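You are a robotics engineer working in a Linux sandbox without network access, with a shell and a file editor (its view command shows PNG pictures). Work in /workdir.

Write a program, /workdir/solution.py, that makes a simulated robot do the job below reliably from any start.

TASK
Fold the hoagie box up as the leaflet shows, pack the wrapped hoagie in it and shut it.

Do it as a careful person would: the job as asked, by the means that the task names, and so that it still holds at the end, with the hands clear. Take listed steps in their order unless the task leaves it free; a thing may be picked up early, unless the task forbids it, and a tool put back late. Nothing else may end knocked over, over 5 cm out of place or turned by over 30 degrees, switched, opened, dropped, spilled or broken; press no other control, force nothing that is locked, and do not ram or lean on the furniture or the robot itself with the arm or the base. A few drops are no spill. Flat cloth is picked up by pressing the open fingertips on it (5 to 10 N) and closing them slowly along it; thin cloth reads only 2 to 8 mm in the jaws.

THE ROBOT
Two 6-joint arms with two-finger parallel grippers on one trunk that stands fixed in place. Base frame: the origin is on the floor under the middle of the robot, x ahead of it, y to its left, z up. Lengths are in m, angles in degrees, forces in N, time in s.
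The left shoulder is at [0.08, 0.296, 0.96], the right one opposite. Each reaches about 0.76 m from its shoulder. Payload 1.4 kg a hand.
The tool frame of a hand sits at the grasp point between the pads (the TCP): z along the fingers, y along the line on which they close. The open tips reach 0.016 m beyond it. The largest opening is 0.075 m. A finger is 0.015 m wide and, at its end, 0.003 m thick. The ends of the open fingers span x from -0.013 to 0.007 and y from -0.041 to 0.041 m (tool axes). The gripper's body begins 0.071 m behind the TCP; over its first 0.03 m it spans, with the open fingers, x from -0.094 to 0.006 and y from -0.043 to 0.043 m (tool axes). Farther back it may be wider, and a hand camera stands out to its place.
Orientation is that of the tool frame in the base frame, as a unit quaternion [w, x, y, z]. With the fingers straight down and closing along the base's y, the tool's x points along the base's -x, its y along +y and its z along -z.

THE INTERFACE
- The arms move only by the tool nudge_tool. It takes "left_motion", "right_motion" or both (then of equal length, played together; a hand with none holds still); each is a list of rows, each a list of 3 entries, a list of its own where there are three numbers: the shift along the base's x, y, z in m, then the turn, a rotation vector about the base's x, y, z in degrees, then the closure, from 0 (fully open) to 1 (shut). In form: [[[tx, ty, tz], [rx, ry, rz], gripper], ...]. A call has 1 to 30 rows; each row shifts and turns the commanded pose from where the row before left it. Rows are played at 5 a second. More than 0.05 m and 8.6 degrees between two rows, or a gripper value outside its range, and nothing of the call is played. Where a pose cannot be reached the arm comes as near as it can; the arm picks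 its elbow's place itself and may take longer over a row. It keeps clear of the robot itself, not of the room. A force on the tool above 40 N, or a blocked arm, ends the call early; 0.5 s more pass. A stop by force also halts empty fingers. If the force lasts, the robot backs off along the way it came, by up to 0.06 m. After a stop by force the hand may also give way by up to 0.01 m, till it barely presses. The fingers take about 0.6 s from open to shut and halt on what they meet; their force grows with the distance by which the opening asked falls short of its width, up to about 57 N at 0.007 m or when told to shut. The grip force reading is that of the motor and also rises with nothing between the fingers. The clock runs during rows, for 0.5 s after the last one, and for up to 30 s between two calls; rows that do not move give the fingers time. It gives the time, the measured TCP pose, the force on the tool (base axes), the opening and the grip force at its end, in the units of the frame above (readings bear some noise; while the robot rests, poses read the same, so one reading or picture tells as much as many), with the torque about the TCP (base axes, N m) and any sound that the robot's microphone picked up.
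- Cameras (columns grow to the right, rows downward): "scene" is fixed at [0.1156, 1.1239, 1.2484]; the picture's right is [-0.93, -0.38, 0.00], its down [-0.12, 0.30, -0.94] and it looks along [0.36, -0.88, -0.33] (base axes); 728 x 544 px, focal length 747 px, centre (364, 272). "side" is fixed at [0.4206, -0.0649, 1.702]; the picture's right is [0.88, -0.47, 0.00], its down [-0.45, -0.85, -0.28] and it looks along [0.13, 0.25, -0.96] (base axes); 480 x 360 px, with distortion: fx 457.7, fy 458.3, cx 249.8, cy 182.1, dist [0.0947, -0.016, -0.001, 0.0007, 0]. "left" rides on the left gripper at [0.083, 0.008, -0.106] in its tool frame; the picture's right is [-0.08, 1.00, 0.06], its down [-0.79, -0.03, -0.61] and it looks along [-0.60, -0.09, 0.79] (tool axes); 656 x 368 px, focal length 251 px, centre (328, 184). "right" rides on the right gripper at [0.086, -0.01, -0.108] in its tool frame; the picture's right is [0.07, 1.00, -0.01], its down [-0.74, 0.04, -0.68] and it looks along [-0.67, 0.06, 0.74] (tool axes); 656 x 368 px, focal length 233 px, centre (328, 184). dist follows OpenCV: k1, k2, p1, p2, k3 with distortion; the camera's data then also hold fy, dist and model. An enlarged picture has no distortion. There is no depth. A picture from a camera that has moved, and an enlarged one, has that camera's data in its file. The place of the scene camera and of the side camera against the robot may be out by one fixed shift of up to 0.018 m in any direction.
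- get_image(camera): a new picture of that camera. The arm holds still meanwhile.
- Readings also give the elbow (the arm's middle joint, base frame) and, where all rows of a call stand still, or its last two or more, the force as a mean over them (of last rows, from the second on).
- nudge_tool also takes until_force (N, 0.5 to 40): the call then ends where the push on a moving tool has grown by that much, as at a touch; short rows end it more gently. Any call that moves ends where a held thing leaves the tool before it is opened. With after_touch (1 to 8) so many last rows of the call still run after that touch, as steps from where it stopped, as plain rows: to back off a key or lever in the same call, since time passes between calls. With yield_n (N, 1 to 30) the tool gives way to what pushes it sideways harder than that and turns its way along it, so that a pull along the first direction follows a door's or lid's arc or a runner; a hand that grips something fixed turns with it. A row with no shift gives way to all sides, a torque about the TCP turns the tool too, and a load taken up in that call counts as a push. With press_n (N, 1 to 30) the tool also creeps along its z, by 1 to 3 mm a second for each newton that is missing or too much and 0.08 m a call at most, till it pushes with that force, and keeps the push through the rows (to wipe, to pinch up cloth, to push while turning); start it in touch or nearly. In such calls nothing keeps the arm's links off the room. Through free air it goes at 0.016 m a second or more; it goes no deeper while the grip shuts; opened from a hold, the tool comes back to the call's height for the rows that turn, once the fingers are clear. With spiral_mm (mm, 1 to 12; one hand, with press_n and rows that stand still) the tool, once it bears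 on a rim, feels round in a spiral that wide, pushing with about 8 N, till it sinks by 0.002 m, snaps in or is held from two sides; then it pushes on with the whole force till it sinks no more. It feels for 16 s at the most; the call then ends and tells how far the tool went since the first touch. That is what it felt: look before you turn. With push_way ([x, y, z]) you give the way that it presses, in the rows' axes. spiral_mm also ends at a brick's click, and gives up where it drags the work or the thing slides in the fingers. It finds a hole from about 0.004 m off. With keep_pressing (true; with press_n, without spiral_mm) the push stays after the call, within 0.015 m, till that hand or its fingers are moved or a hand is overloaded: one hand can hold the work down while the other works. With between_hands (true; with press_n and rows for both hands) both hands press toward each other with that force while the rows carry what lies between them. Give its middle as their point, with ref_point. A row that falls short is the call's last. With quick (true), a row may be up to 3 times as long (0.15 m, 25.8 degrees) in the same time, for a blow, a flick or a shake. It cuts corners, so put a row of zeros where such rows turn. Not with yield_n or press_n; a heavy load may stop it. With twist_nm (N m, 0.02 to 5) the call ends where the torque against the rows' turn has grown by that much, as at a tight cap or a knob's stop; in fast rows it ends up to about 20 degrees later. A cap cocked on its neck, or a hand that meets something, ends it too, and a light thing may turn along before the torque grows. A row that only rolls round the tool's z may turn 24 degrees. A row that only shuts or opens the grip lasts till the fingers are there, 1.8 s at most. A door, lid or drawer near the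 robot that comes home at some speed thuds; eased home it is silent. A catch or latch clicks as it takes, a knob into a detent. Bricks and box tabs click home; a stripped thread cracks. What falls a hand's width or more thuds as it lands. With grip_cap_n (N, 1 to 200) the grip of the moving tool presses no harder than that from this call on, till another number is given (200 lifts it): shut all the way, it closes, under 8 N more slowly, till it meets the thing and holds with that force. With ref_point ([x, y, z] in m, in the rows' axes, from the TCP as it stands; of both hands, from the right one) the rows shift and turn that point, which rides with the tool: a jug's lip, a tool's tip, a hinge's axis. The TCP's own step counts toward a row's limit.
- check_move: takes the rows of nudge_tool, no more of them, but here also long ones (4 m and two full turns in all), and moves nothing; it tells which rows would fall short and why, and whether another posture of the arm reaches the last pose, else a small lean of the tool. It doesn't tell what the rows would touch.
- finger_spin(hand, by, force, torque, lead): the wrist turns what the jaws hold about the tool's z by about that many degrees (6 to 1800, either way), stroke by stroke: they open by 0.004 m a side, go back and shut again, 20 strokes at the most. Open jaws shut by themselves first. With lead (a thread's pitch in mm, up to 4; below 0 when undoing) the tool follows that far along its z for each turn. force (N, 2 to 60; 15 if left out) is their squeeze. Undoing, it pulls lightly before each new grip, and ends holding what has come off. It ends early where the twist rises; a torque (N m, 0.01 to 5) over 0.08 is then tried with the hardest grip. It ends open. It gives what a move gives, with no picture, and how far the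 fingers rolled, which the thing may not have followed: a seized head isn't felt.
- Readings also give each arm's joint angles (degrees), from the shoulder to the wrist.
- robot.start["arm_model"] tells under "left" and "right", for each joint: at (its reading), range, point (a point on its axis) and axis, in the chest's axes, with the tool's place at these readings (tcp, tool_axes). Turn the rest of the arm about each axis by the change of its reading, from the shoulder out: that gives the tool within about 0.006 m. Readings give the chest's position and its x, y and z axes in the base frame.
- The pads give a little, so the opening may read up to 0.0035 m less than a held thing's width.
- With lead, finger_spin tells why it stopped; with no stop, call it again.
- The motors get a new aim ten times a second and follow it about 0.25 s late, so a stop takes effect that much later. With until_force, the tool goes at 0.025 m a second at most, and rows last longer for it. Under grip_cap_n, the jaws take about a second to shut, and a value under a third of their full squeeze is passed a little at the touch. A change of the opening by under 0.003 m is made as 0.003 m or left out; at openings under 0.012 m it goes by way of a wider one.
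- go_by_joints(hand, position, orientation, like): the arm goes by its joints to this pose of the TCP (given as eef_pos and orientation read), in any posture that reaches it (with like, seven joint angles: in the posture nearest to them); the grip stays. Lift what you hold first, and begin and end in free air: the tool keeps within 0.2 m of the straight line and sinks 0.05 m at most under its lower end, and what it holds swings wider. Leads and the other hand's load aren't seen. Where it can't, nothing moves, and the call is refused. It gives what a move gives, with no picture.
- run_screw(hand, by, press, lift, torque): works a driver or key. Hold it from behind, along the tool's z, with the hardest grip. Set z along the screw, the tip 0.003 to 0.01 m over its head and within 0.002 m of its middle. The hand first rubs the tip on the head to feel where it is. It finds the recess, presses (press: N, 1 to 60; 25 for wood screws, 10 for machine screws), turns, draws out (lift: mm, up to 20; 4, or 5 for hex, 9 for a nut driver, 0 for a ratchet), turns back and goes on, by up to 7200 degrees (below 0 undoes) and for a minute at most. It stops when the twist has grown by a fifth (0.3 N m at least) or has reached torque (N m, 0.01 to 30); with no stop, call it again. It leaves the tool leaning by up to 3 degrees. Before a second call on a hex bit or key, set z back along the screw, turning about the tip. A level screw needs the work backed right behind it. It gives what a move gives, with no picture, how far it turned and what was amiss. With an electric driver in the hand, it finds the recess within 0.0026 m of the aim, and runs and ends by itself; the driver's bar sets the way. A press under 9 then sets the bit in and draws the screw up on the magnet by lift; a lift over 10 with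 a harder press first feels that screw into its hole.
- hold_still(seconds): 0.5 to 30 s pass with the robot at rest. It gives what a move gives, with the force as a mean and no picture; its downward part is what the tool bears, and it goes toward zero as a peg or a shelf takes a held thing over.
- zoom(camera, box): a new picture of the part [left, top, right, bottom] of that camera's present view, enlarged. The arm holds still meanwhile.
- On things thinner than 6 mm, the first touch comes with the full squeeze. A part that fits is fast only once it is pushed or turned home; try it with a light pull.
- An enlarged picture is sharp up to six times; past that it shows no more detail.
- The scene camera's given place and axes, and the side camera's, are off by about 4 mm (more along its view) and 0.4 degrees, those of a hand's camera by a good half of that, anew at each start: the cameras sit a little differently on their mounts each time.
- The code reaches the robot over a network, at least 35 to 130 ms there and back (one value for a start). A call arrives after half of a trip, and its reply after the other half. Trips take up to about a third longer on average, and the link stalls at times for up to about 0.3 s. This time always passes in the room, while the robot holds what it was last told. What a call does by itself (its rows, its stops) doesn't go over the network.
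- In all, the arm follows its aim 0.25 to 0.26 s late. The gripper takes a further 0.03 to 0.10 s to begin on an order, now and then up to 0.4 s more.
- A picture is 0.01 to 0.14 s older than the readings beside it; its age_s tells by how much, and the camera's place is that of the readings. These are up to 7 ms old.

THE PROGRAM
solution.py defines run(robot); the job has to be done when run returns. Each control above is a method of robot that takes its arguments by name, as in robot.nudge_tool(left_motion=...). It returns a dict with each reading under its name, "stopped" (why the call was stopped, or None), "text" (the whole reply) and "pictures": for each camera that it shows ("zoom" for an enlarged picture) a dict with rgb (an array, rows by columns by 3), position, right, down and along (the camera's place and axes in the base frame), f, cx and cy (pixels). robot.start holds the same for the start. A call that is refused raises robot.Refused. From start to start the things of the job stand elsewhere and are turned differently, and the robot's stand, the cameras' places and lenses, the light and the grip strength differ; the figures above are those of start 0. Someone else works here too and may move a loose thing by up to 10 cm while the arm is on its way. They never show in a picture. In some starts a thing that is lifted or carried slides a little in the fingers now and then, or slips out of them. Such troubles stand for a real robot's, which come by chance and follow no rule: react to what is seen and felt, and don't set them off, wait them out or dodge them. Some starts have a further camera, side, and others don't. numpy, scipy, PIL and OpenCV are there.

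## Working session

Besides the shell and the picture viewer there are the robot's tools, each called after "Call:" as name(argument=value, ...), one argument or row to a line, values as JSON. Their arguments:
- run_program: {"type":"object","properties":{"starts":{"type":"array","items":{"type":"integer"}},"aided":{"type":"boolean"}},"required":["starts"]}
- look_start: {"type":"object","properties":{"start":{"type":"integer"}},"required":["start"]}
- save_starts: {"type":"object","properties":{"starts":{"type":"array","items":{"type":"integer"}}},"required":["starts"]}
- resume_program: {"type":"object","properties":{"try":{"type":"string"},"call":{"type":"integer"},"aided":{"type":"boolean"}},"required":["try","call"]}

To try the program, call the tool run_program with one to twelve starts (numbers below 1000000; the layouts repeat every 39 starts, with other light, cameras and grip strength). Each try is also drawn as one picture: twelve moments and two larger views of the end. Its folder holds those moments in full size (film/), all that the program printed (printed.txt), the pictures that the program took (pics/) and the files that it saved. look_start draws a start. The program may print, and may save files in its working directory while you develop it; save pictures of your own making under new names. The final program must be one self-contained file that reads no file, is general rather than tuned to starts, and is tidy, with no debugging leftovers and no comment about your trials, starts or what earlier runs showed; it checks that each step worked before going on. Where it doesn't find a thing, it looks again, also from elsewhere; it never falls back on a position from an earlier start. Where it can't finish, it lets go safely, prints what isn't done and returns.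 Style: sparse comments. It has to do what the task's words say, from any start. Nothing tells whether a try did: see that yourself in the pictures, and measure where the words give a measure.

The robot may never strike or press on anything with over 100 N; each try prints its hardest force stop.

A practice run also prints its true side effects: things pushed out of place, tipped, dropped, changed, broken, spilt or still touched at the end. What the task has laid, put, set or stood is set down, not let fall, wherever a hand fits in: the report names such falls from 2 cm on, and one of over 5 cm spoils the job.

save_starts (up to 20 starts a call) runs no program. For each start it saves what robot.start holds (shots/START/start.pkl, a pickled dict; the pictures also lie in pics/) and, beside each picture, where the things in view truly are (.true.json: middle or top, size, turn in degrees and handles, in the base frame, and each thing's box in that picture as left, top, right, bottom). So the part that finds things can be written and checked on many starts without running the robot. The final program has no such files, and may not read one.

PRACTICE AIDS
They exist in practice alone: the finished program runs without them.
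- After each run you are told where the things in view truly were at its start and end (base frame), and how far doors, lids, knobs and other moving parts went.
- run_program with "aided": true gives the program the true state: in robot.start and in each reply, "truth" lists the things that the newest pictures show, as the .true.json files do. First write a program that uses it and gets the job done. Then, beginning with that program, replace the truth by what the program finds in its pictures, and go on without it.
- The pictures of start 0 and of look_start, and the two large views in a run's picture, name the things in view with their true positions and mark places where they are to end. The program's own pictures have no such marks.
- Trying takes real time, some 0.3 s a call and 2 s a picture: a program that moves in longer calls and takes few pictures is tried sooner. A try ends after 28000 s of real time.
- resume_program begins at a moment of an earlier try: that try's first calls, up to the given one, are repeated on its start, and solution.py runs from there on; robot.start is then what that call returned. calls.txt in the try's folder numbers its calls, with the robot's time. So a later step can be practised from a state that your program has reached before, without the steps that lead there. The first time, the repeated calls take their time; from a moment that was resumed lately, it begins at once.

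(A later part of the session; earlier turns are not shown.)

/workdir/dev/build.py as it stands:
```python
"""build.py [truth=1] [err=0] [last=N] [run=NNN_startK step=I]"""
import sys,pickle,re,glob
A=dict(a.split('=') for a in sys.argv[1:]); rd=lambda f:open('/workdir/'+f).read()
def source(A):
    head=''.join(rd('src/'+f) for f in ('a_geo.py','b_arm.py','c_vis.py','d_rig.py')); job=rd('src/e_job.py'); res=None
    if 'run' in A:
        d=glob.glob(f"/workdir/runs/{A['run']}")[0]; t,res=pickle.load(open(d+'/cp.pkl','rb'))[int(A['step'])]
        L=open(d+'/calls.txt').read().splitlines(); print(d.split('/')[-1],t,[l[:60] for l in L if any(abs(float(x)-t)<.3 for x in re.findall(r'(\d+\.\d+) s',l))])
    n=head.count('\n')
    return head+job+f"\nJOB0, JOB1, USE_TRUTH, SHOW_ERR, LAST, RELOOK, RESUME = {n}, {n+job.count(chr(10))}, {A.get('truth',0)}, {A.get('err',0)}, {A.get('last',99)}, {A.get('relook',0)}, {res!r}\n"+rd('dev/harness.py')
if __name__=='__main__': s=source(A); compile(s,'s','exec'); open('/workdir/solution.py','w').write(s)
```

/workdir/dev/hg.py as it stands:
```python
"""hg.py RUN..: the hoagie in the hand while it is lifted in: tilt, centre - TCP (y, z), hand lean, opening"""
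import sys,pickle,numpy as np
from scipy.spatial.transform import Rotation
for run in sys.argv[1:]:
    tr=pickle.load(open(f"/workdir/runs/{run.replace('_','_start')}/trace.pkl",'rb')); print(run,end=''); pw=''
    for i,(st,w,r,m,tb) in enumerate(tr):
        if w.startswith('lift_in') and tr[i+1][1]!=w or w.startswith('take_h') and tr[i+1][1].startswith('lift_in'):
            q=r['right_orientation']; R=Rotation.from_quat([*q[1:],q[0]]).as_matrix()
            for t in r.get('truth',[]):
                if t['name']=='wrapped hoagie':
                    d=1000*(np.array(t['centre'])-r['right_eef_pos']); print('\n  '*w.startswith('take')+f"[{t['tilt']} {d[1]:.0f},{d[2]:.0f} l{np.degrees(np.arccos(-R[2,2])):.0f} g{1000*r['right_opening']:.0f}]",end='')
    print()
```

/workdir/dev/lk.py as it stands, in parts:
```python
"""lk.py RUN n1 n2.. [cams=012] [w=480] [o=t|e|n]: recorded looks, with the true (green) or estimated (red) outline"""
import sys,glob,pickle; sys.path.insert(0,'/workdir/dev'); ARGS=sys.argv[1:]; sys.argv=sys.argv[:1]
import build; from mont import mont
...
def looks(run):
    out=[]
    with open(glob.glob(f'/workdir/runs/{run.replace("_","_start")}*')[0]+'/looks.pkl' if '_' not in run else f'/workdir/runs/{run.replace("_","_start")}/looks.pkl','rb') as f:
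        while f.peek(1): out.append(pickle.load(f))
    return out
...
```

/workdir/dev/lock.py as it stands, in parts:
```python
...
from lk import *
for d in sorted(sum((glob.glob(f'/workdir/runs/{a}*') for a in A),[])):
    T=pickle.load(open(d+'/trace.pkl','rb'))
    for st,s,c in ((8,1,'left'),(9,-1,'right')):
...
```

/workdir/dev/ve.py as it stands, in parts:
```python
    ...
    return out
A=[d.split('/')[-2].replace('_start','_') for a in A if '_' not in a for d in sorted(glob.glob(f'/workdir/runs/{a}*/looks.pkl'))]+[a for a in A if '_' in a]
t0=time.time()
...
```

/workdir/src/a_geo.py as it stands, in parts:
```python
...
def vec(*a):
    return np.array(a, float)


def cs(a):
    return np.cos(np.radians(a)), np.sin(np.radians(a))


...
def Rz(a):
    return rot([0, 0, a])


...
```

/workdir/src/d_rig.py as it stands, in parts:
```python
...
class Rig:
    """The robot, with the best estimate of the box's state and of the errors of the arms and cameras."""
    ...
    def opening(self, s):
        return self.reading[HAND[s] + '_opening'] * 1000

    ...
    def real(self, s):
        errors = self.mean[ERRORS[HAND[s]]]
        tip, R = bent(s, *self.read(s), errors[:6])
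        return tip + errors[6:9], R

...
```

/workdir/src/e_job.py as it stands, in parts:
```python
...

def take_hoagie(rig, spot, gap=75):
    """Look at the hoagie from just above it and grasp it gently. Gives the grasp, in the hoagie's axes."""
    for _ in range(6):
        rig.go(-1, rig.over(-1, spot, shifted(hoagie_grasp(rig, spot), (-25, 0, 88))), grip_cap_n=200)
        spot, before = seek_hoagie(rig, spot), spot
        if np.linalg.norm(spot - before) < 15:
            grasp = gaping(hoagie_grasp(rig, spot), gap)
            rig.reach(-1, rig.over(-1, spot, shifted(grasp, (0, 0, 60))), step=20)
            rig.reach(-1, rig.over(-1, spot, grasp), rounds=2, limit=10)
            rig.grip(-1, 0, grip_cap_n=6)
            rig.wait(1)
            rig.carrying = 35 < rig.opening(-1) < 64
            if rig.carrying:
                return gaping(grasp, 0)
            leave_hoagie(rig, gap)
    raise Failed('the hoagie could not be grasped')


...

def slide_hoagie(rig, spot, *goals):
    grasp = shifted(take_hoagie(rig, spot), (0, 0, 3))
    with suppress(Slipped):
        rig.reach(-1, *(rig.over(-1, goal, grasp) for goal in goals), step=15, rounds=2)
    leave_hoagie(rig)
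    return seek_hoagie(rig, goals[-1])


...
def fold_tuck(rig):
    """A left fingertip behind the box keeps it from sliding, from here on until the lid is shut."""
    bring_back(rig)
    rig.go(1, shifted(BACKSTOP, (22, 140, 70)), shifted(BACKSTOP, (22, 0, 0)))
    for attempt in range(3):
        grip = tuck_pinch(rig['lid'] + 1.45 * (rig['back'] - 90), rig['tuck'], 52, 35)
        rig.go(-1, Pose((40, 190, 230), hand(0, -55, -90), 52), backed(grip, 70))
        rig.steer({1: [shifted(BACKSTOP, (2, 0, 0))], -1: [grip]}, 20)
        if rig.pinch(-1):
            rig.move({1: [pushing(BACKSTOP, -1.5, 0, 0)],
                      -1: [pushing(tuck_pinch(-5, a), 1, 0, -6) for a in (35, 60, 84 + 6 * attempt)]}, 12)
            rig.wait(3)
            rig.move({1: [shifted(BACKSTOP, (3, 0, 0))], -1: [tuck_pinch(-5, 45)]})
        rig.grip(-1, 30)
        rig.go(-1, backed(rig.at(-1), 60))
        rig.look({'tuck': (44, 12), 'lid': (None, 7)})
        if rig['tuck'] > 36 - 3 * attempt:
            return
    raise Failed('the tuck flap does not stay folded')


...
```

```bash
cd /workdir && cat > dev/hf.py <<'EOF'
"""hf.py GLOB..: opening / grip force / force z while the hoagie is handled"""
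import sys,pickle,glob
for d in sorted(sum((glob.glob(f'/workdir/runs/{a}*') for a in sys.argv[1:]),[])):
    T=pickle.load(open(d+'/trace.pkl','rb')); o=''
    for i,(st,w,r,m,tb) in enumerate(T):
        if st in(1,10) and r['right_opening']<.062 and w.split(':')[0] in('take_hoagie','slide_hoagie','lift_in','pack'):
            o+=(' |' if w.startswith('take') else '')+f" {r['right_opening']*1000:.0f}/{r['right_gripper_force']:.0f}/{r['right_contact_force'][2]:.0f}"+'S'*bool(r['stopped'])
    print(d.split('/')[-1].replace('start',''),o)
EOF
python dev/hf.py 093; python - <<'EOF'
import pickle
T=pickle.load(open('/workdir/runs/093_start91/trace.pkl','rb'))
last=None
for st,w,r,m,tb in T:
    for t in r.get('truth',[]):
        if t['name']=='wrapped hoagie':
            k={a:b for a,b in t.items() if a not in('centre','yaw','tilt','box','boxes')}
            if str(k)!=last and last is None: print(r['t'],w,t)
            last=str(k)
print(t if t['name']=='wrapped hoagie' else last)
EOF
```

```text
093_79  | 49/2/1 44/6/0 44/6/2 | 47/5/0 44/6/-2 44/6/-2 | 49/2/-1 44/7/-4 44/6/-3 44/6/-3 44/7/-1 44/7/-2 44/5/-2 0/41/-1
093_81  | 48/10/2 44/5/0 44/6/1 | 50/12/-0 46/4/0 46/4/-4 | 50/13/-0 45/5/-4 45/5/-3 45/4/-1 45/4/-1 | 49/3/1 40/10/-3 12/0/0S | 46/2/1 41/7/-4 41/6/-3 41/6/-3 41/6/-3 41/7/-2 41/7/-2 41/7/-2 41/7/-0 0/40/-0
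093_83  | 47/4/0 44/6/-0 44/6/-3 | 48/6/0 44/6/-2 44/6/-3 44/7/-3 44/6/-3 44/6/-1 44/7/-2 44/6/-2 0/37/0
093_84  | 48/3/0 45/4/-0 45/5/-3 | 47/4/0 44/7/-3 44/7/-2 44/7/-3 44/7/-2 44/7/-2 44/7/-3 44/6/-1 0/36/-1
093_85  | 49/2/0 44/6/-1 44/6/-3 | 47/5/-0 44/6/-1 44/6/-2 | 49/3/1 44/6/-5 44/6/-4 44/7/-3 44/6/-4 44/6/-2 44/6/-2 44/7/-2 0/39/1
093_87  | 47/4/1 44/7/2 44/7/-2 | 47/4/2 47/4/0 43/9/0 | 49/4/-0 46/4/-4 46/4/-4 46/4/2 46/4/1 | 50/10/-1 45/5/-4 45/5/-4 45/5/-1 45/5/-2 45/5/-2 45/5/-2 45/4/-2 0/41/0
093_88  | 47/5/-0 44/9/1 43/9/1 | 49/3/1 44/7/-5 44/6/-5 | 47/6/0 46/4/-3 46/4/-3 46/4/-2 46/4/-2 46/4/-1 46/5/1 0/37/-1
093_89  | 48/7/2 43/8/-0 43/9/-0 | 48/3/2 45/6/1 45/6/-1 | 47/4/2 47/4/-5 47/3/-4 47/3/-3 | 50/11/0 45/6/-3 45/6/-2 45/6/-3 45/6/-3 45/6/-2 45/6/-2 0/42/-0
093_91  | 49/2/1 41/21/0 41/8/0 | 44/4/2 44/4/0 44/4/-3 | 45/13/1 40/9/-3 40/8/-3 40/8/-3 40/9/-3 40/9/-2 40/8/-1 40/9/6 40/8/4 0/44/1
093_92  | 47/10/0 45/5/-0 45/5/-1 | 45/7/-0 45/5/-4 45/5/-4 | 48/7/2 44/6/-4 44/6/-3 44/6/-3 44/6/-2 44/6/-2 44/6/-2 44/6/-1 0/40/-0
093_94  | 47/5/0 44/7/-2 44/6/-2 | 48/3/0 45/5/0 45/6/-2 | 48/5/-0 44/8/-4 44/8/-3 44/8/-3 44/8/-3 44/8/-1 44/8/-2 43/8/3 44/9/2 0/36/-0
093_95  | 48/4/-0 45/6/1 45/7/-2 | 47/5/0 47/4/-1 47/3/-4 | 49/13/0 47/4/-4 47/4/-3 47/4/-2 47/4/-1 47/4/-1 47/4/-2 47/4/-1 48/4/0 0/40/-0
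8.2 survey:38 {'name': 'wrapped hoagie', 'centre': [0.634, -0.041, 0.765], 'size': [0.18, 0.055, 0.045], 'yaw': 8.0, 'tilt': 0, 'foot_top_z': [0.742, 0.787]}
{'name': 'wrapped hoagie', 'size': [0.18, 0.055, 0.045], 'foot_top_z': [0.745, 0.791]}
```

```bash
cd /workdir && python - <<'EOF'
import pickle,glob,json,collections
C=collections.Counter()
for f in glob.glob('shots/*/pics/*scene*.true.json')+glob.glob('shots/*/*scene*.true.json'):
    d=json.load(open(f)); d=d if isinstance(d,list) else d.get('things',d)
    for t in d:
        if t['name'] in('wrapped hoagie','hoagie box'): C[t['name'],tuple(t['size'])]+=1
for d in glob.glob('runs/09[13]*'):
    T=pickle.load(open(d+'/trace.pkl','rb'))
    for t in T[0][2].get('truth',[]):
        if t['name'] in('wrapped hoagie','hoagie box'): C['run',t['name'],tuple(t['size'])]+=1
print(C)
EOF
python dev/hf.py 091 090 | sed 's/ |/\n|/g' | awk '/^\|/{printf "%s>%s ", $2,$3} !/^\|/{printf "\n%s ",$1}' | sed -E 's#/-?[0-9]+( |>)#\1#g'; echo; sed -n '/^\[10\]/,/^\[11\]/p' runs/093_start87/log.txt | cut -c1-130; python dev/hg.py 093_81 093_87 093_89 093_95
```

```text
Counter({('hoagie box', (0.231, 0.105, 0.003)): 39, ('wrapped hoagie', (0.18, 0.055, 0.045)): 39, ('run', 'hoagie box', (0.231, 0.105, 0.003)): 20, ('run', 'wrapped hoagie', (0.18, 0.055, 0.045)): 20})

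090_0 49/6>45/5 47/6>44/7 48/4>45/6 
090_12 48/8>47/5 48/10>46/4 49/3>46/5 
090_18 48/8>44/6 49/10>44/5 50/7>42/8 45/5>45/4 
090_23 47/4>44/8 48/2>43/8 50/8>45/5 
090_26 49/4>46/6 49/6>46/6 50/8>46/6 
090_30 48/7>44/6 48/8>44/6 47/5>44/6 
091_47 52/2>46/6 48/7>47/4 51/11>46/5 
091_51 49/2>44/6 47/7>43/8 48/3>43/7 
091_54 52/3>16/0/1S 49/3>46/4 48/3>45/5 49/3>46/5 51/4>47/3 
091_57 46/9>43/7 47/4>44/5 48/4>42/8 
091_61 48/4>45/5 51/2>46/5 48/3>45/6 
091_68 49/5>45/5 
091_69 47/4>44/5 44/6>44/6 48/2>46/4 
091_77 48/2>46/4 48/3>45/5 48/3>42/8 
[10] packing the hoagie
  #53 hoagie [618 -188 11] err [0 -2 0 0]
  #54 hoagie [616 -189 11] err [-2 -4 0 0]
    STOP take_hoagie:104 stopped in row 6 (right hand): the force on the tool passed its limit at 40
    RAISE take_hoagie:104 stopped in row 6 (right hand): the force on the tool passed its limit 
  #56 hoagie [691 -219 -32] err [21 -10 2 -42]
  #57 hoagie [672 -210 4] err [2 -1 2 -6]
  #58 hoagie [665 -213 10] err [-5 -5 2 -0]
  #59 hoagie [418 -248 91] err [4 -14 2 9]
  #60 549s pack:629 x=392 y=13 yaw=-4
  #61 hoagie [415 -242 90] err [1 -7 2 8]
  #63 hoagie [412 -233 96] err [1 1 2 7]
  #64 hoagie [412 -239 95] err [1 -5 2 6]
  #65 598s pack:641 B=89
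  #66 hoagie [390 14 90] err [-1 1 -1 4]
  #67 603s pack:625 T=3
[11] folding the wings
093_81
  [0 11,-0 l21 g50][39 9,-10 l21 g45][4 13,-4 l20 g45]
  [0 8,-0 l21 g49][0 -14,-98 l21 g12]
  [1 5,1 l21 g46][0 5,1 l21 g41][2 3,-4 l21 g41][2 3,-3 l21 g41][1 2,-3 l22 g41]
093_87
  [0 11,-0 l20 g49][54 4,-17 l20 g46][5 11,-12 l20 g46]
  [0 8,1 l20 g50][4 9,-1 l20 g45][5 11,-3 l18 g45][5 12,-2 l18 g45][5 12,-2 l18 g45]
093_89
  [1 1,1 l23 g47][14 0,-4 l23 g47][7 3,-5 l23 g47]
  [0 -2,0 l23 g50][1 -4,-1 l23 g45][2 -12,-3 l23 g45][2 -11,-3 l23 g45][1 -11,-2 l23 g45]
093_95
  [0 7,3 l22 g49][5 8,0 l21 g47][5 6,-3 l21 g47][5 8,-3 l21 g47][4 8,-2 l21 g48]
```

```bash
cd /workdir && cat > dev/jump.py <<'EOF'
"""jump.py GLOB..: moves of hoagie or box between two calls while no hand is near"""
import sys,pickle,glob,numpy as np
np.set_printoptions(formatter={'float_kind': lambda x: '%.0f' % x})
for d in sorted(sum((glob.glob(f'/workdir/runs/{a}*') for a in sys.argv[1:]),[])):
    try: T=pickle.load(open(d+'/trace.pkl','rb'))
    except Exception: continue
    last={}
    for st,w,r,m,tb in T or []:
        for t in r.get('truth',[]):
            n=t['name']
            if n in('wrapped hoagie','hoagie box'):
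                c=np.array(t['centre'])*1000; hands=np.array([r['left_eef_pos'],r['right_eef_pos']])*1000
                if n in last:
                    c0,h0,t0,o0=last[n]
                    if np.linalg.norm((c-c0)[:2])>18 and w.split(':')[0] not in('slide_hoagie','lift_in','drag','start_back_wall','take_front','let_go_of_lid','tuck_in'):
                        print(d.split('/')[-1],n,f"{t0:.0f}-{r['t']:.0f}s",w,c-c0,'hands before',h0[0]-c0,h0[1]-c0)
                last[n]=c,hands,r['t'],r['right_opening']
EOF
python dev/jump.py 08 09 | cut -c1-170
```

```text
080_start21 hoagie box 571-573s shut:660 [20 2 0] hands before [-68 200 142] [-21 -15 126]
080_start21 wrapped hoagie 571-573s shut:660 [20 2 0] hands before [-65 198 118] [-18 -17 102]
082_start21 hoagie box 604-611s open_lid:665 [13 13 0] hands before [-94 198 142] [-56 -106 107]
082_start21 wrapped hoagie 604-611s open_lid:665 [13 13 0] hands before [-91 196 118] [-53 -108 83]
082_start21 hoagie box 620-623s fold_tuck:621 [24 8 20] hands before [-107 184 142] [-36 -42 134]
082_start21 wrapped hoagie 620-623s fold_tuck:621 [50 13 12] hands before [-104 182 118] [-33 -44 110]
082_start21 wrapped hoagie 646-650s fold_tuck:621 [21 5 12] hands before [-158 172 118] [-56 -49 112]
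082_start21 hoagie box 683-690s open_lid:665 [33 17 0] hands before [-131 186 142] [-39 -113 112]
082_start21 wrapped hoagie 683-690s open_lid:665 [30 22 0] hands before [-153 176 118] [-61 -122 88]
082_start21 wrapped hoagie 699-703s fold_tuck:621 [20 12 12] hands before [-183 154 118] [-39 -64 114]
082_start21 wrapped hoagie 726-729s fold_tuck:621 [20 14 12] hands before [-187 158 118] [-37 -72 109]
082_start21 hoagie box 762-769s open_lid:665 [17 19 0] hands before [-179 164 142] [5 -129 120]
082_start21 wrapped hoagie 762-769s open_lid:665 [16 22 0] hands before [-195 150 118] [-11 -143 96]
082_start21 wrapped hoagie 806-809s fold_tuck:621 [18 14 5] hands before [-226 127 111] [-26 -74 120]
082_start21 hoagie box 814-816s fold_tuck:625 [14 -20 -12] hands before [-205 140 130] [46 -10 166]
082_start21 wrapped hoagie 814-816s fold_tuck:625 [8 -21 -6] hands before [-228 122 112] [23 -28 148]
084_start21 hoagie box 618-623s draw_lid:654 [3 -178 0] hands before [55 80 31] [-10 42 90]
084_start21 wrapped hoagie 618-623s draw_lid:654 [19 -197 0] hands before [52 77 7] [-13 39 66]
084_start21 hoagie box 623-627s draw_lid:655 [-61 -39 0] hands before [147 119 26] [18 -36 176]
084_start21 wrapped hoagie 623-627s draw_lid:655 [-62 -39 0] hands before [128 135 2] [-1 -20 152]
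086_start35 wrapped hoagie 473-476s pack:575 [-198 -60 19] hands before [-244 391 109] [-1 -4 -6]
086_start35 wrapped hoagie 479-482s pack:577 [-7 224 1] hands before [-39 440 36] [-1 -3 -3]
086_start35 hoagie box 557-560s fold_tuck:645 [37 9 0] hands before [-42 207 139] [79 -32 197]
086_start35 wrapped hoagie 557-560s fold_tuck:645 [34 9 0] hands before [-42 212 115] [79 -28 173]
086_start35 hoagie box 573-576s fold_tuck:645 [32 5 0] hands before [-69 204 139] [17 -36 187]
086_start35 wrapped hoagie 573-576s fold_tuck:645 [30 5 0] hands before [-66 209 115] [20 -31 163]
088_start15 wrapped hoagie 44-49s park_hoagie:133 [-40 -95 0] hands before [-353 306 135] [-83 12 7]
088_start15 wrapped hoagie 61-64s park_hoagie:133 [-32 -74 0] hands before [-312 402 135] [-6 -0 1]
088_start15 wrapped hoagie 507-510s carry_in:583 [-220 -50 5] hands before [-257 395 107] [-6 1 3]
088_start15 wrapped hoagie 513-516s carry_in:587 [-4 223 0] hands before [-32 432 44] [1 -5 -2]
088_start15 wrapped hoagie 517-520s carry_in:590 [3 -20 -33] hands before [-28 208 44] [0 -1 0]
088_start15 wrapped hoagie 537-538s carry_in:587 [-17 19 -2] hands before [-44 230 99] [1 2 -0]
088_start15 wrapped hoagie 580-581s carry_in:587 [-19 7 -9] hands before [-45 217 108] [1 0 7]
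088_start2 wrapped hoagie 44-47s park_hoagie:133 [-9 -37 0] hands before [-266 401 130] [-10 -2 2]
088_start2 wrapped hoagie 500-503s carry_in:583 [-221 -47 12] hands before [-259 390 118] [-6 -2 11]
088_start2 hoagie box 506-509s carry_in:587 [23 171 0] hands before [-31 207 140] [2 -227 100]
088_start2 wrapped hoagie 506-509s carry_in:587 [-2 217 -1] hands before [-33 432 62] [0 -2 22]
088_start2 hoagie box 609-611s fold_wing:645 [-25 -4 4] hands before [72 112 113] [36 -148 123]
088_start2 wrapped hoagie 609-611s fold_wing:645 [-10 -16 0] hands before [100 318 92] [64 58 102]
088_start29 wrapped hoagie 44-49s park_hoagie:133 [65 -128 1] hands before [-224 353 133] [-6 4 2]
088_start29 wrapped hoagie 488-491s carry_in:583 [-220 -42 3] hands before [-252 400 100] [-10 -0 3]
088_start29 wrapped hoagie 493-496s carry_in:587 [3 223 -2] hands before [-27 431 39] [-2 -10 1]
088_start29 wrapped hoagie 496-499s carry_in:590 [2 -21 -34] hands before [-30 208 41] [-5 -6 4]
088_start29 wrapped hoagie 517-518s carry_in:587 [-8 23 0] hands before [-39 230 97] [-3 -6 -1]
088_start29 wrapped hoagie 518-520s carry_in:590 [-1 -19 -6] hands before [-31 207 97] [-5 -6 0]
088_start29 wrapped hoagie 537-538s carry_in:587 [-10 17 -2] hands before [-39 221 94] [-4 -11 1]
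088_start29 wrapped hoagie 559-561s carry_in:590 [-2 -19 -5] hands before [-30 200 98] [-5 -12 3]
088_start29 wrapped hoagie 580-582s carry_in:590 [1 -19 -5] hands before [-31 202 100] [-5 -10 3]
088_start29 wrapped hoagie 600-603s carry_in:590 [2 -19 -3] hands before [-29 202 101] [-5 -10 3]
088_start29 wrapped hoagie 621-622s carry_in:587 [-10 15 -2] hands before [-39 221 95] [-3 -8 0]
088_start38 wrapped hoagie 44-48s park_hoagie:133 [113 -23 0] hands before [-175 450 135] [-12 4 2]
088_start38 wrapped hoagie 486-489s carry_in:583 [-208 -44 6] hands before [-253 399 107] [-11 -2 3]
088_start38 wrapped hoagie 491-494s carry_in:587 [-9 223 -1] hands before [-43 430 40] [-3 -11 1]
088_start38 wrapped hoagie 536-536s carry_in:587 [-6 17 1] hands before [-41 230 104] [-4 -3 4]
088_start4 wrapped hoagie 48-52s park_hoagie:133 [-23 -103 0] hands before [-284 372 133] [-11 -1 -8]
088_start4 wrapped hoagie 565-568s carry_in:583 [-205 -50 8] hands before [-254 396 102] [-6 -4 0]
088_start4 wrapped hoagie 571-574s carry_in:587 [-9 225 0] hands before [-42 436 40] [-0 -5 1]
088_start4 wrapped hoagie 596-596s carry_in:587 [-7 21 2] hands before [-39 226 100] [0 -16 -2]
088_start4 wrapped hoagie 618-621s carry_in:590 [0 -20 -6] hands before [-32 204 99] [-1 -15 -4]
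088_start4 wrapped hoagie 640-641s carry_in:587 [-3 19 2] hands before [-37 220 102] [-1 -18 -1]
088_start4 wrapped hoagie 663-666s carry_in:590 [1 -23 -5] hands before [-33 205 98] [-0 -14 -0]
088_start4 wrapped hoagie 685-686s carry_in:587 [-13 19 -1] hands before [-43 226 95] [-0 -12 -3]
088_start8 wrapped hoagie 50-55s park_hoagie:133 [-36 -107 0] hands before [-320 289 134] [-81 -1 -10]
088_start8 wrapped hoagie 68-72s park_hoagie:133 [-32 -80 1] hands before [-285 396 134] [-5 -8 -8]
088_start8 wrapped hoagie 536-539s carry_in:583 [-209 -37 19] hands before [-250 404 114] [-4 -3 1]
088_start8 wrapped hoagie 543-546s carry_in:587 [-10 222 -2] hands before [-36 431 40] [2 -4 -2]
088_start8 wrapped hoagie 570-573s carry_in:590 [1 -19 1] hands before [-30 207 100] [2 -7 -5]
088_start8 wrapped hoagie 590-591s carry_in:581 [15 12 18] hands before [-24 237 115] [2 -6 -2]
088_start8 wrapped hoagie 591-592s carry_in:587 [-9 16 0] hands before [-39 225 97] [2 -7 -3]
088_start8 wrapped hoagie 613-616s carry_in:590 [-1 -23 -5] hands before [-29 201 98] [2 -15 -4]
088_start8 wrapped hoagie 636-637s carry_in:587 [-8 17 2] hands before [-36 226 102] [3 -9 -3]
088_start8 wrapped hoagie 638-640s carry_in:590 [1 -18 -5] hands before [-29 207 103] [2 -9 -2]
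088_start8 wrapped hoagie 660-661s carry_in:587 [-11 15 -2] hands before [-39 224 98] [3 -10 -3]
088_start8 wrapped hoagie 662-664s carry_in:590 [-1 -24 -3] hands before [-31 206 98] [2 -9 -3]
088_start8 wrapped hoagie 684-685s carry_in:587 [-7 20 4] hands before [-36 228 102] [3 -9 -2]
090_start12 hoagie box 154-156s fold_back_wall:298 [-14 -19 0] hands before [-13 233 135] [-60 -2 21]
090_start12 hoagie box 156-158s rock_back:325 [-23 -12 0] hands before [1 252 134] [-78 -29 24]
090_start12 hoagie box 178-182s rock_back:328 [16 9 36] hands before [35 18 210] [-117 -108 129]
093_start81 hoagie box 184-187s rock_back:328 [27 11 16] hands before [10 9 203] [-142 -76 118]
093_start87 wrapped hoagie 508-510s take_hoagie:103 [51 -23 0] hands before [-241 397 114] [-28 -4 89]
093_start89 hoagie box 174-178s rock_back:328 [18 7 19] hands before [6 4 214] [-149 -64 122]
093_start89 hoagie box 726-731s push_lid_down:812 [-20 -2 0] hands before [102 54 33] [6 56 106]
093_start89 hoagie box 740-744s shut_lid:828 [-29 20 -17] hands before [48 202 145] [137 -198 140]
093_start89 wrapped hoagie 740-744s shut_lid:828 [-79 32 -32] hands before [31 208 121] [120 -192 116]
093_start94 hoagie box 652-657s push_lid_down:812 [-26 -2 0] hands before [100 71 27] [4 66 111]
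093_start94 wrapped hoagie 652-657s push_lid_down:812 [-19 -1 0] hands before [92 63 2] [-4 58 86]
093_start94 hoagie box 674-683s shut_lid:828 [-14 125 0] hands before [-28 246 142] [23 -158 136]
093_start94 wrapped hoagie 674-683s shut_lid:828 [-16 119 0] hands before [-43 231 116] [8 -173 111]
```

```bash
cd /workdir && cat > dev/tk.py <<'EOF'
"""tk.py [n=attempts] RUN..: per call of the tuck-in: L,T, front tip along/clear of the flap, rear tip before the crease/clear of the lid, box shift in u at the hands"""
import sys,glob; A=sys.argv[1:]; sys.argv=sys.argv[:1]; sys.path.insert(0,'/workdir/dev')
from lk import *
O=dict(a.split('=') for a in A if '=' in a); A=[a for a in A if '=' not in a]
A=[d.split('/')[-2].replace('_start','_') for a in A if '_' not in a for d in sorted(glob.glob(f'/workdir/runs/{a}*/looks.pkl'))]+[a for a in A if '_' in a]
for run in A:
    d=f"/workdir/runs/{run.replace('_','_start')}"; T=pickle.load(open(d+'/trace.pkl','rb')); cp=pickle.load(open(d+'/cp.pkl','rb'))
    if 13 not in cp: continue
    a,b=pickle.loads(zlib.decompress(base64.b64decode(cp[13][1])))[2]; G=lambda p:b[:3]+Rz(b[5]-a[5])@(1000*np.array(p)-a[:3])
    o=[]; known={}; u0=None
    for i,(step,w,r,mean,table) in enumerate(T):
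        known.update({t['name'].replace('hoagie box ',''):t for t in r.get('truth',[])})
        if step!=13 or (i+1<len(T) and T[i+1][1]==w and 'all' not in O) or r['t']<float(O.get('t0',0)): continue
        if w.startswith(('let_go','push_lid','shut')) and 't1' not in O or r['t']>float(O.get('t1',9999)): break
        g=Rig.__new__(Rig); g.mean,g.table,g.reading=mean,table,r
        R=Rz(known['hoagie box']['yaw']+90+b[5]-a[5]); H=G(known['lid']['pivot']); L,K=known['lid']['now'],known['tuck flap']['now']
        tip,Q=g.real(-1); f,e=[((tip+k*Q[:,1]*g.opening(-1)/2-H)@R)[[0,2]] for k in (1,-1)]
        if f[0]>e[0]: f,e=e,f
        D=lambda x:vec(-cs(x)[1],cs(x)[0]); C=101.5*D(L); u=(H+R@vec(0,55,0))[0]; u0=u0 or u
        o.append(f"{L:.0f},{K:.0f} a{(f-C)@D(L+K):.0f}/{(f-C)@D(L+K-90):.0f}"+(f" b{-(e-C)@D(L):.0f}/{(e-C)@D(L-90):.0f} g{g.opening(-1):.0f}" if g.opening(-1)<70 else '')+(f" u{u-u0:.0f}" if abs(u-u0)>2 else ''))
    print(run,' | '.join(o[int(O.get('skip',1)):]))
EOF
python dev/tk.py 091 093
```

```text
091_47 -7,48 a39/6 | 22,61 a45/4 | 22,94 a41/3 | 24,114 a41/2 b34/2 g45 | 34,129 a47/5 b34/-0 g40 | 73,121 a32/2 b35/3 g38 u-8
091_51 -7,47 a37/7 | 24,57 a41/5 u-4 | 23,94 a37/1 u-4 | 24,111 a38/1 b34/7 g48 | 43,116 a37/-0 b35/4 g42 u-3 | 75,116 a27/0 b35/4 g37
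091_54 -10,51 a40/8 | 22,62 a45/5 | 21,96 a42/3 | 21,115 a41/2 b33/4 g45 | 31,131 a48/5 b34/-0 g40 | 74,123 a29/2 b36/3 g36 u-8
091_57 -6,50 a40/8 | 21,61 a48/5 | 19,98 a45/3 | 19,122 a42/2 b35/4 g44 | 31,130 a48/4 b34/1 g41 u-3 | 75,116 a27/1 b35/4 g37 u-3
091_61 -8,48 a39/7 | 21,60 a48/5 | 21,98 a44/4 | 18,116 a44/2 b32/3 g47 u-3 | 44,116 a36/1 b33/4 g41 u-3 | 71,116 a31/0 b34/4 g38 u-3
091_69 -7,49 a39/7 | 22,60 a40/5 u-6 | 24,97 a35/3 u-6 | 27,111 a34/3 b32/9 g48 u-5 | 34,130 a47/4 b36/1 g41 u-5 | 73,122 a31/1 b37/3 g37 u-15
091_77 -7,50 a37/7 | 23,62 a47/4 | 21,94 a43/2 | 21,113 a41/2 b32/3 g46 | 42,116 a39/1 b32/2 g42 | 73,110 a29/1 b30/3 g37
093_79 -10,47 a45/5 | 21,62 a48/3 | 20,99 a43/2 | 20,114 a42/2 b31/3 g45 | 36,123 a44/4 b32/0 g40 | 74,112 a29/-0 b32/2 g36 u-7
093_81 -7,48 a39/8 | 23,62 a46/6 | 21,96 a42/3 | 19,116 a43/2 b34/5 g47 | 43,116 a36/1 b33/5 g42 | 74,111 a25/-0 b32/6 g37
093_83 -7,48 a41/6 | 22,61 a47/4 | 21,94 a45/3 | 21,111 a42/2 b32/4 g48 | 34,128 a46/4 b34/0 g40 u-3 | 75,116 a27/0 b34/4 g36 u-12
093_84 -8,48 a42/7 | 22,60 a45/5 | 21,96 a41/3 | 19,116 a43/3 b32/3 g46 u-2 | 42,116 a39/2 b32/3 g42 u-2 | 70,116 a31/1 b32/3 g37 u-2
093_85 -6,49 a39/7 | 22,62 a47/4 u-2 | 19,97 a44/3 u-2 | 20,111 a43/2 b32/4 g48 u-2 | 36,124 a44/3 b33/2 g41 u-2 | 74,115 a28/-0 b34/4 g37 u-5
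093_87 -8,49 a39/6 | 19,63 a50/3 | 19,98 a46/2 | 20,116 a43/3 b33/3 g46 | 42,116 a38/1 b34/3 g42 | 69,116 a32/1 b33/2 g38
093_88 -11,47 a49/8 | 19,64 a49/5 | 18,101 a49/4 | 18,116 a45/3 b32/2 g46 u-2 | 41,116 a39/2 b31/2 g41 u-2 | 72,110 a29/1 b29/3 g37
093_89 -8,49 a44/6 | 22,64 a46/6 | 22,97 a41/4 | 19,118 a45/4 b35/3 g48 u-3 | 24,138 a56/4 b40/-1 g39 u-15 | 48,142 a61/0 b52/-1 g37 u-27
093_91 -8,50 a39/7 | 22,64 a47/4 u-2 | 20,96 a44/2 u-2 | 20,110 a43/2 b30/3 g47 u-2 | 31,130 a48/5 b33/-1 g40 u-2 | 72,118 a32/1 b35/3 g37 u-8
093_92 -7,49 a40/7 | 17,68 a38/4 u-20 | 16,115 a35/3 u-20 | -2,72 a32/-59 b43/1 g49 u-31
093_94 -6,48 a39/7 | 19,66 a36/5 u-18 | 19,109 a33/3 u-18 | 1,122 a60/-7 b37/2 g49 u-23 | 17,134 a62/-3 b43/-1 g42 u-44 | 42,141 a66/-4 b53/-2 g37 u-50
093_95 -7,49 a38/7 | 23,60 a44/6 u-4 | 21,98 a38/4 u-4 | 18,120 a45/4 b33/2 g45 u-5 | 32,131 a48/6 b34/0 g41 u-5 | 76,117 a25/0 b34/5 g36 u-7
```

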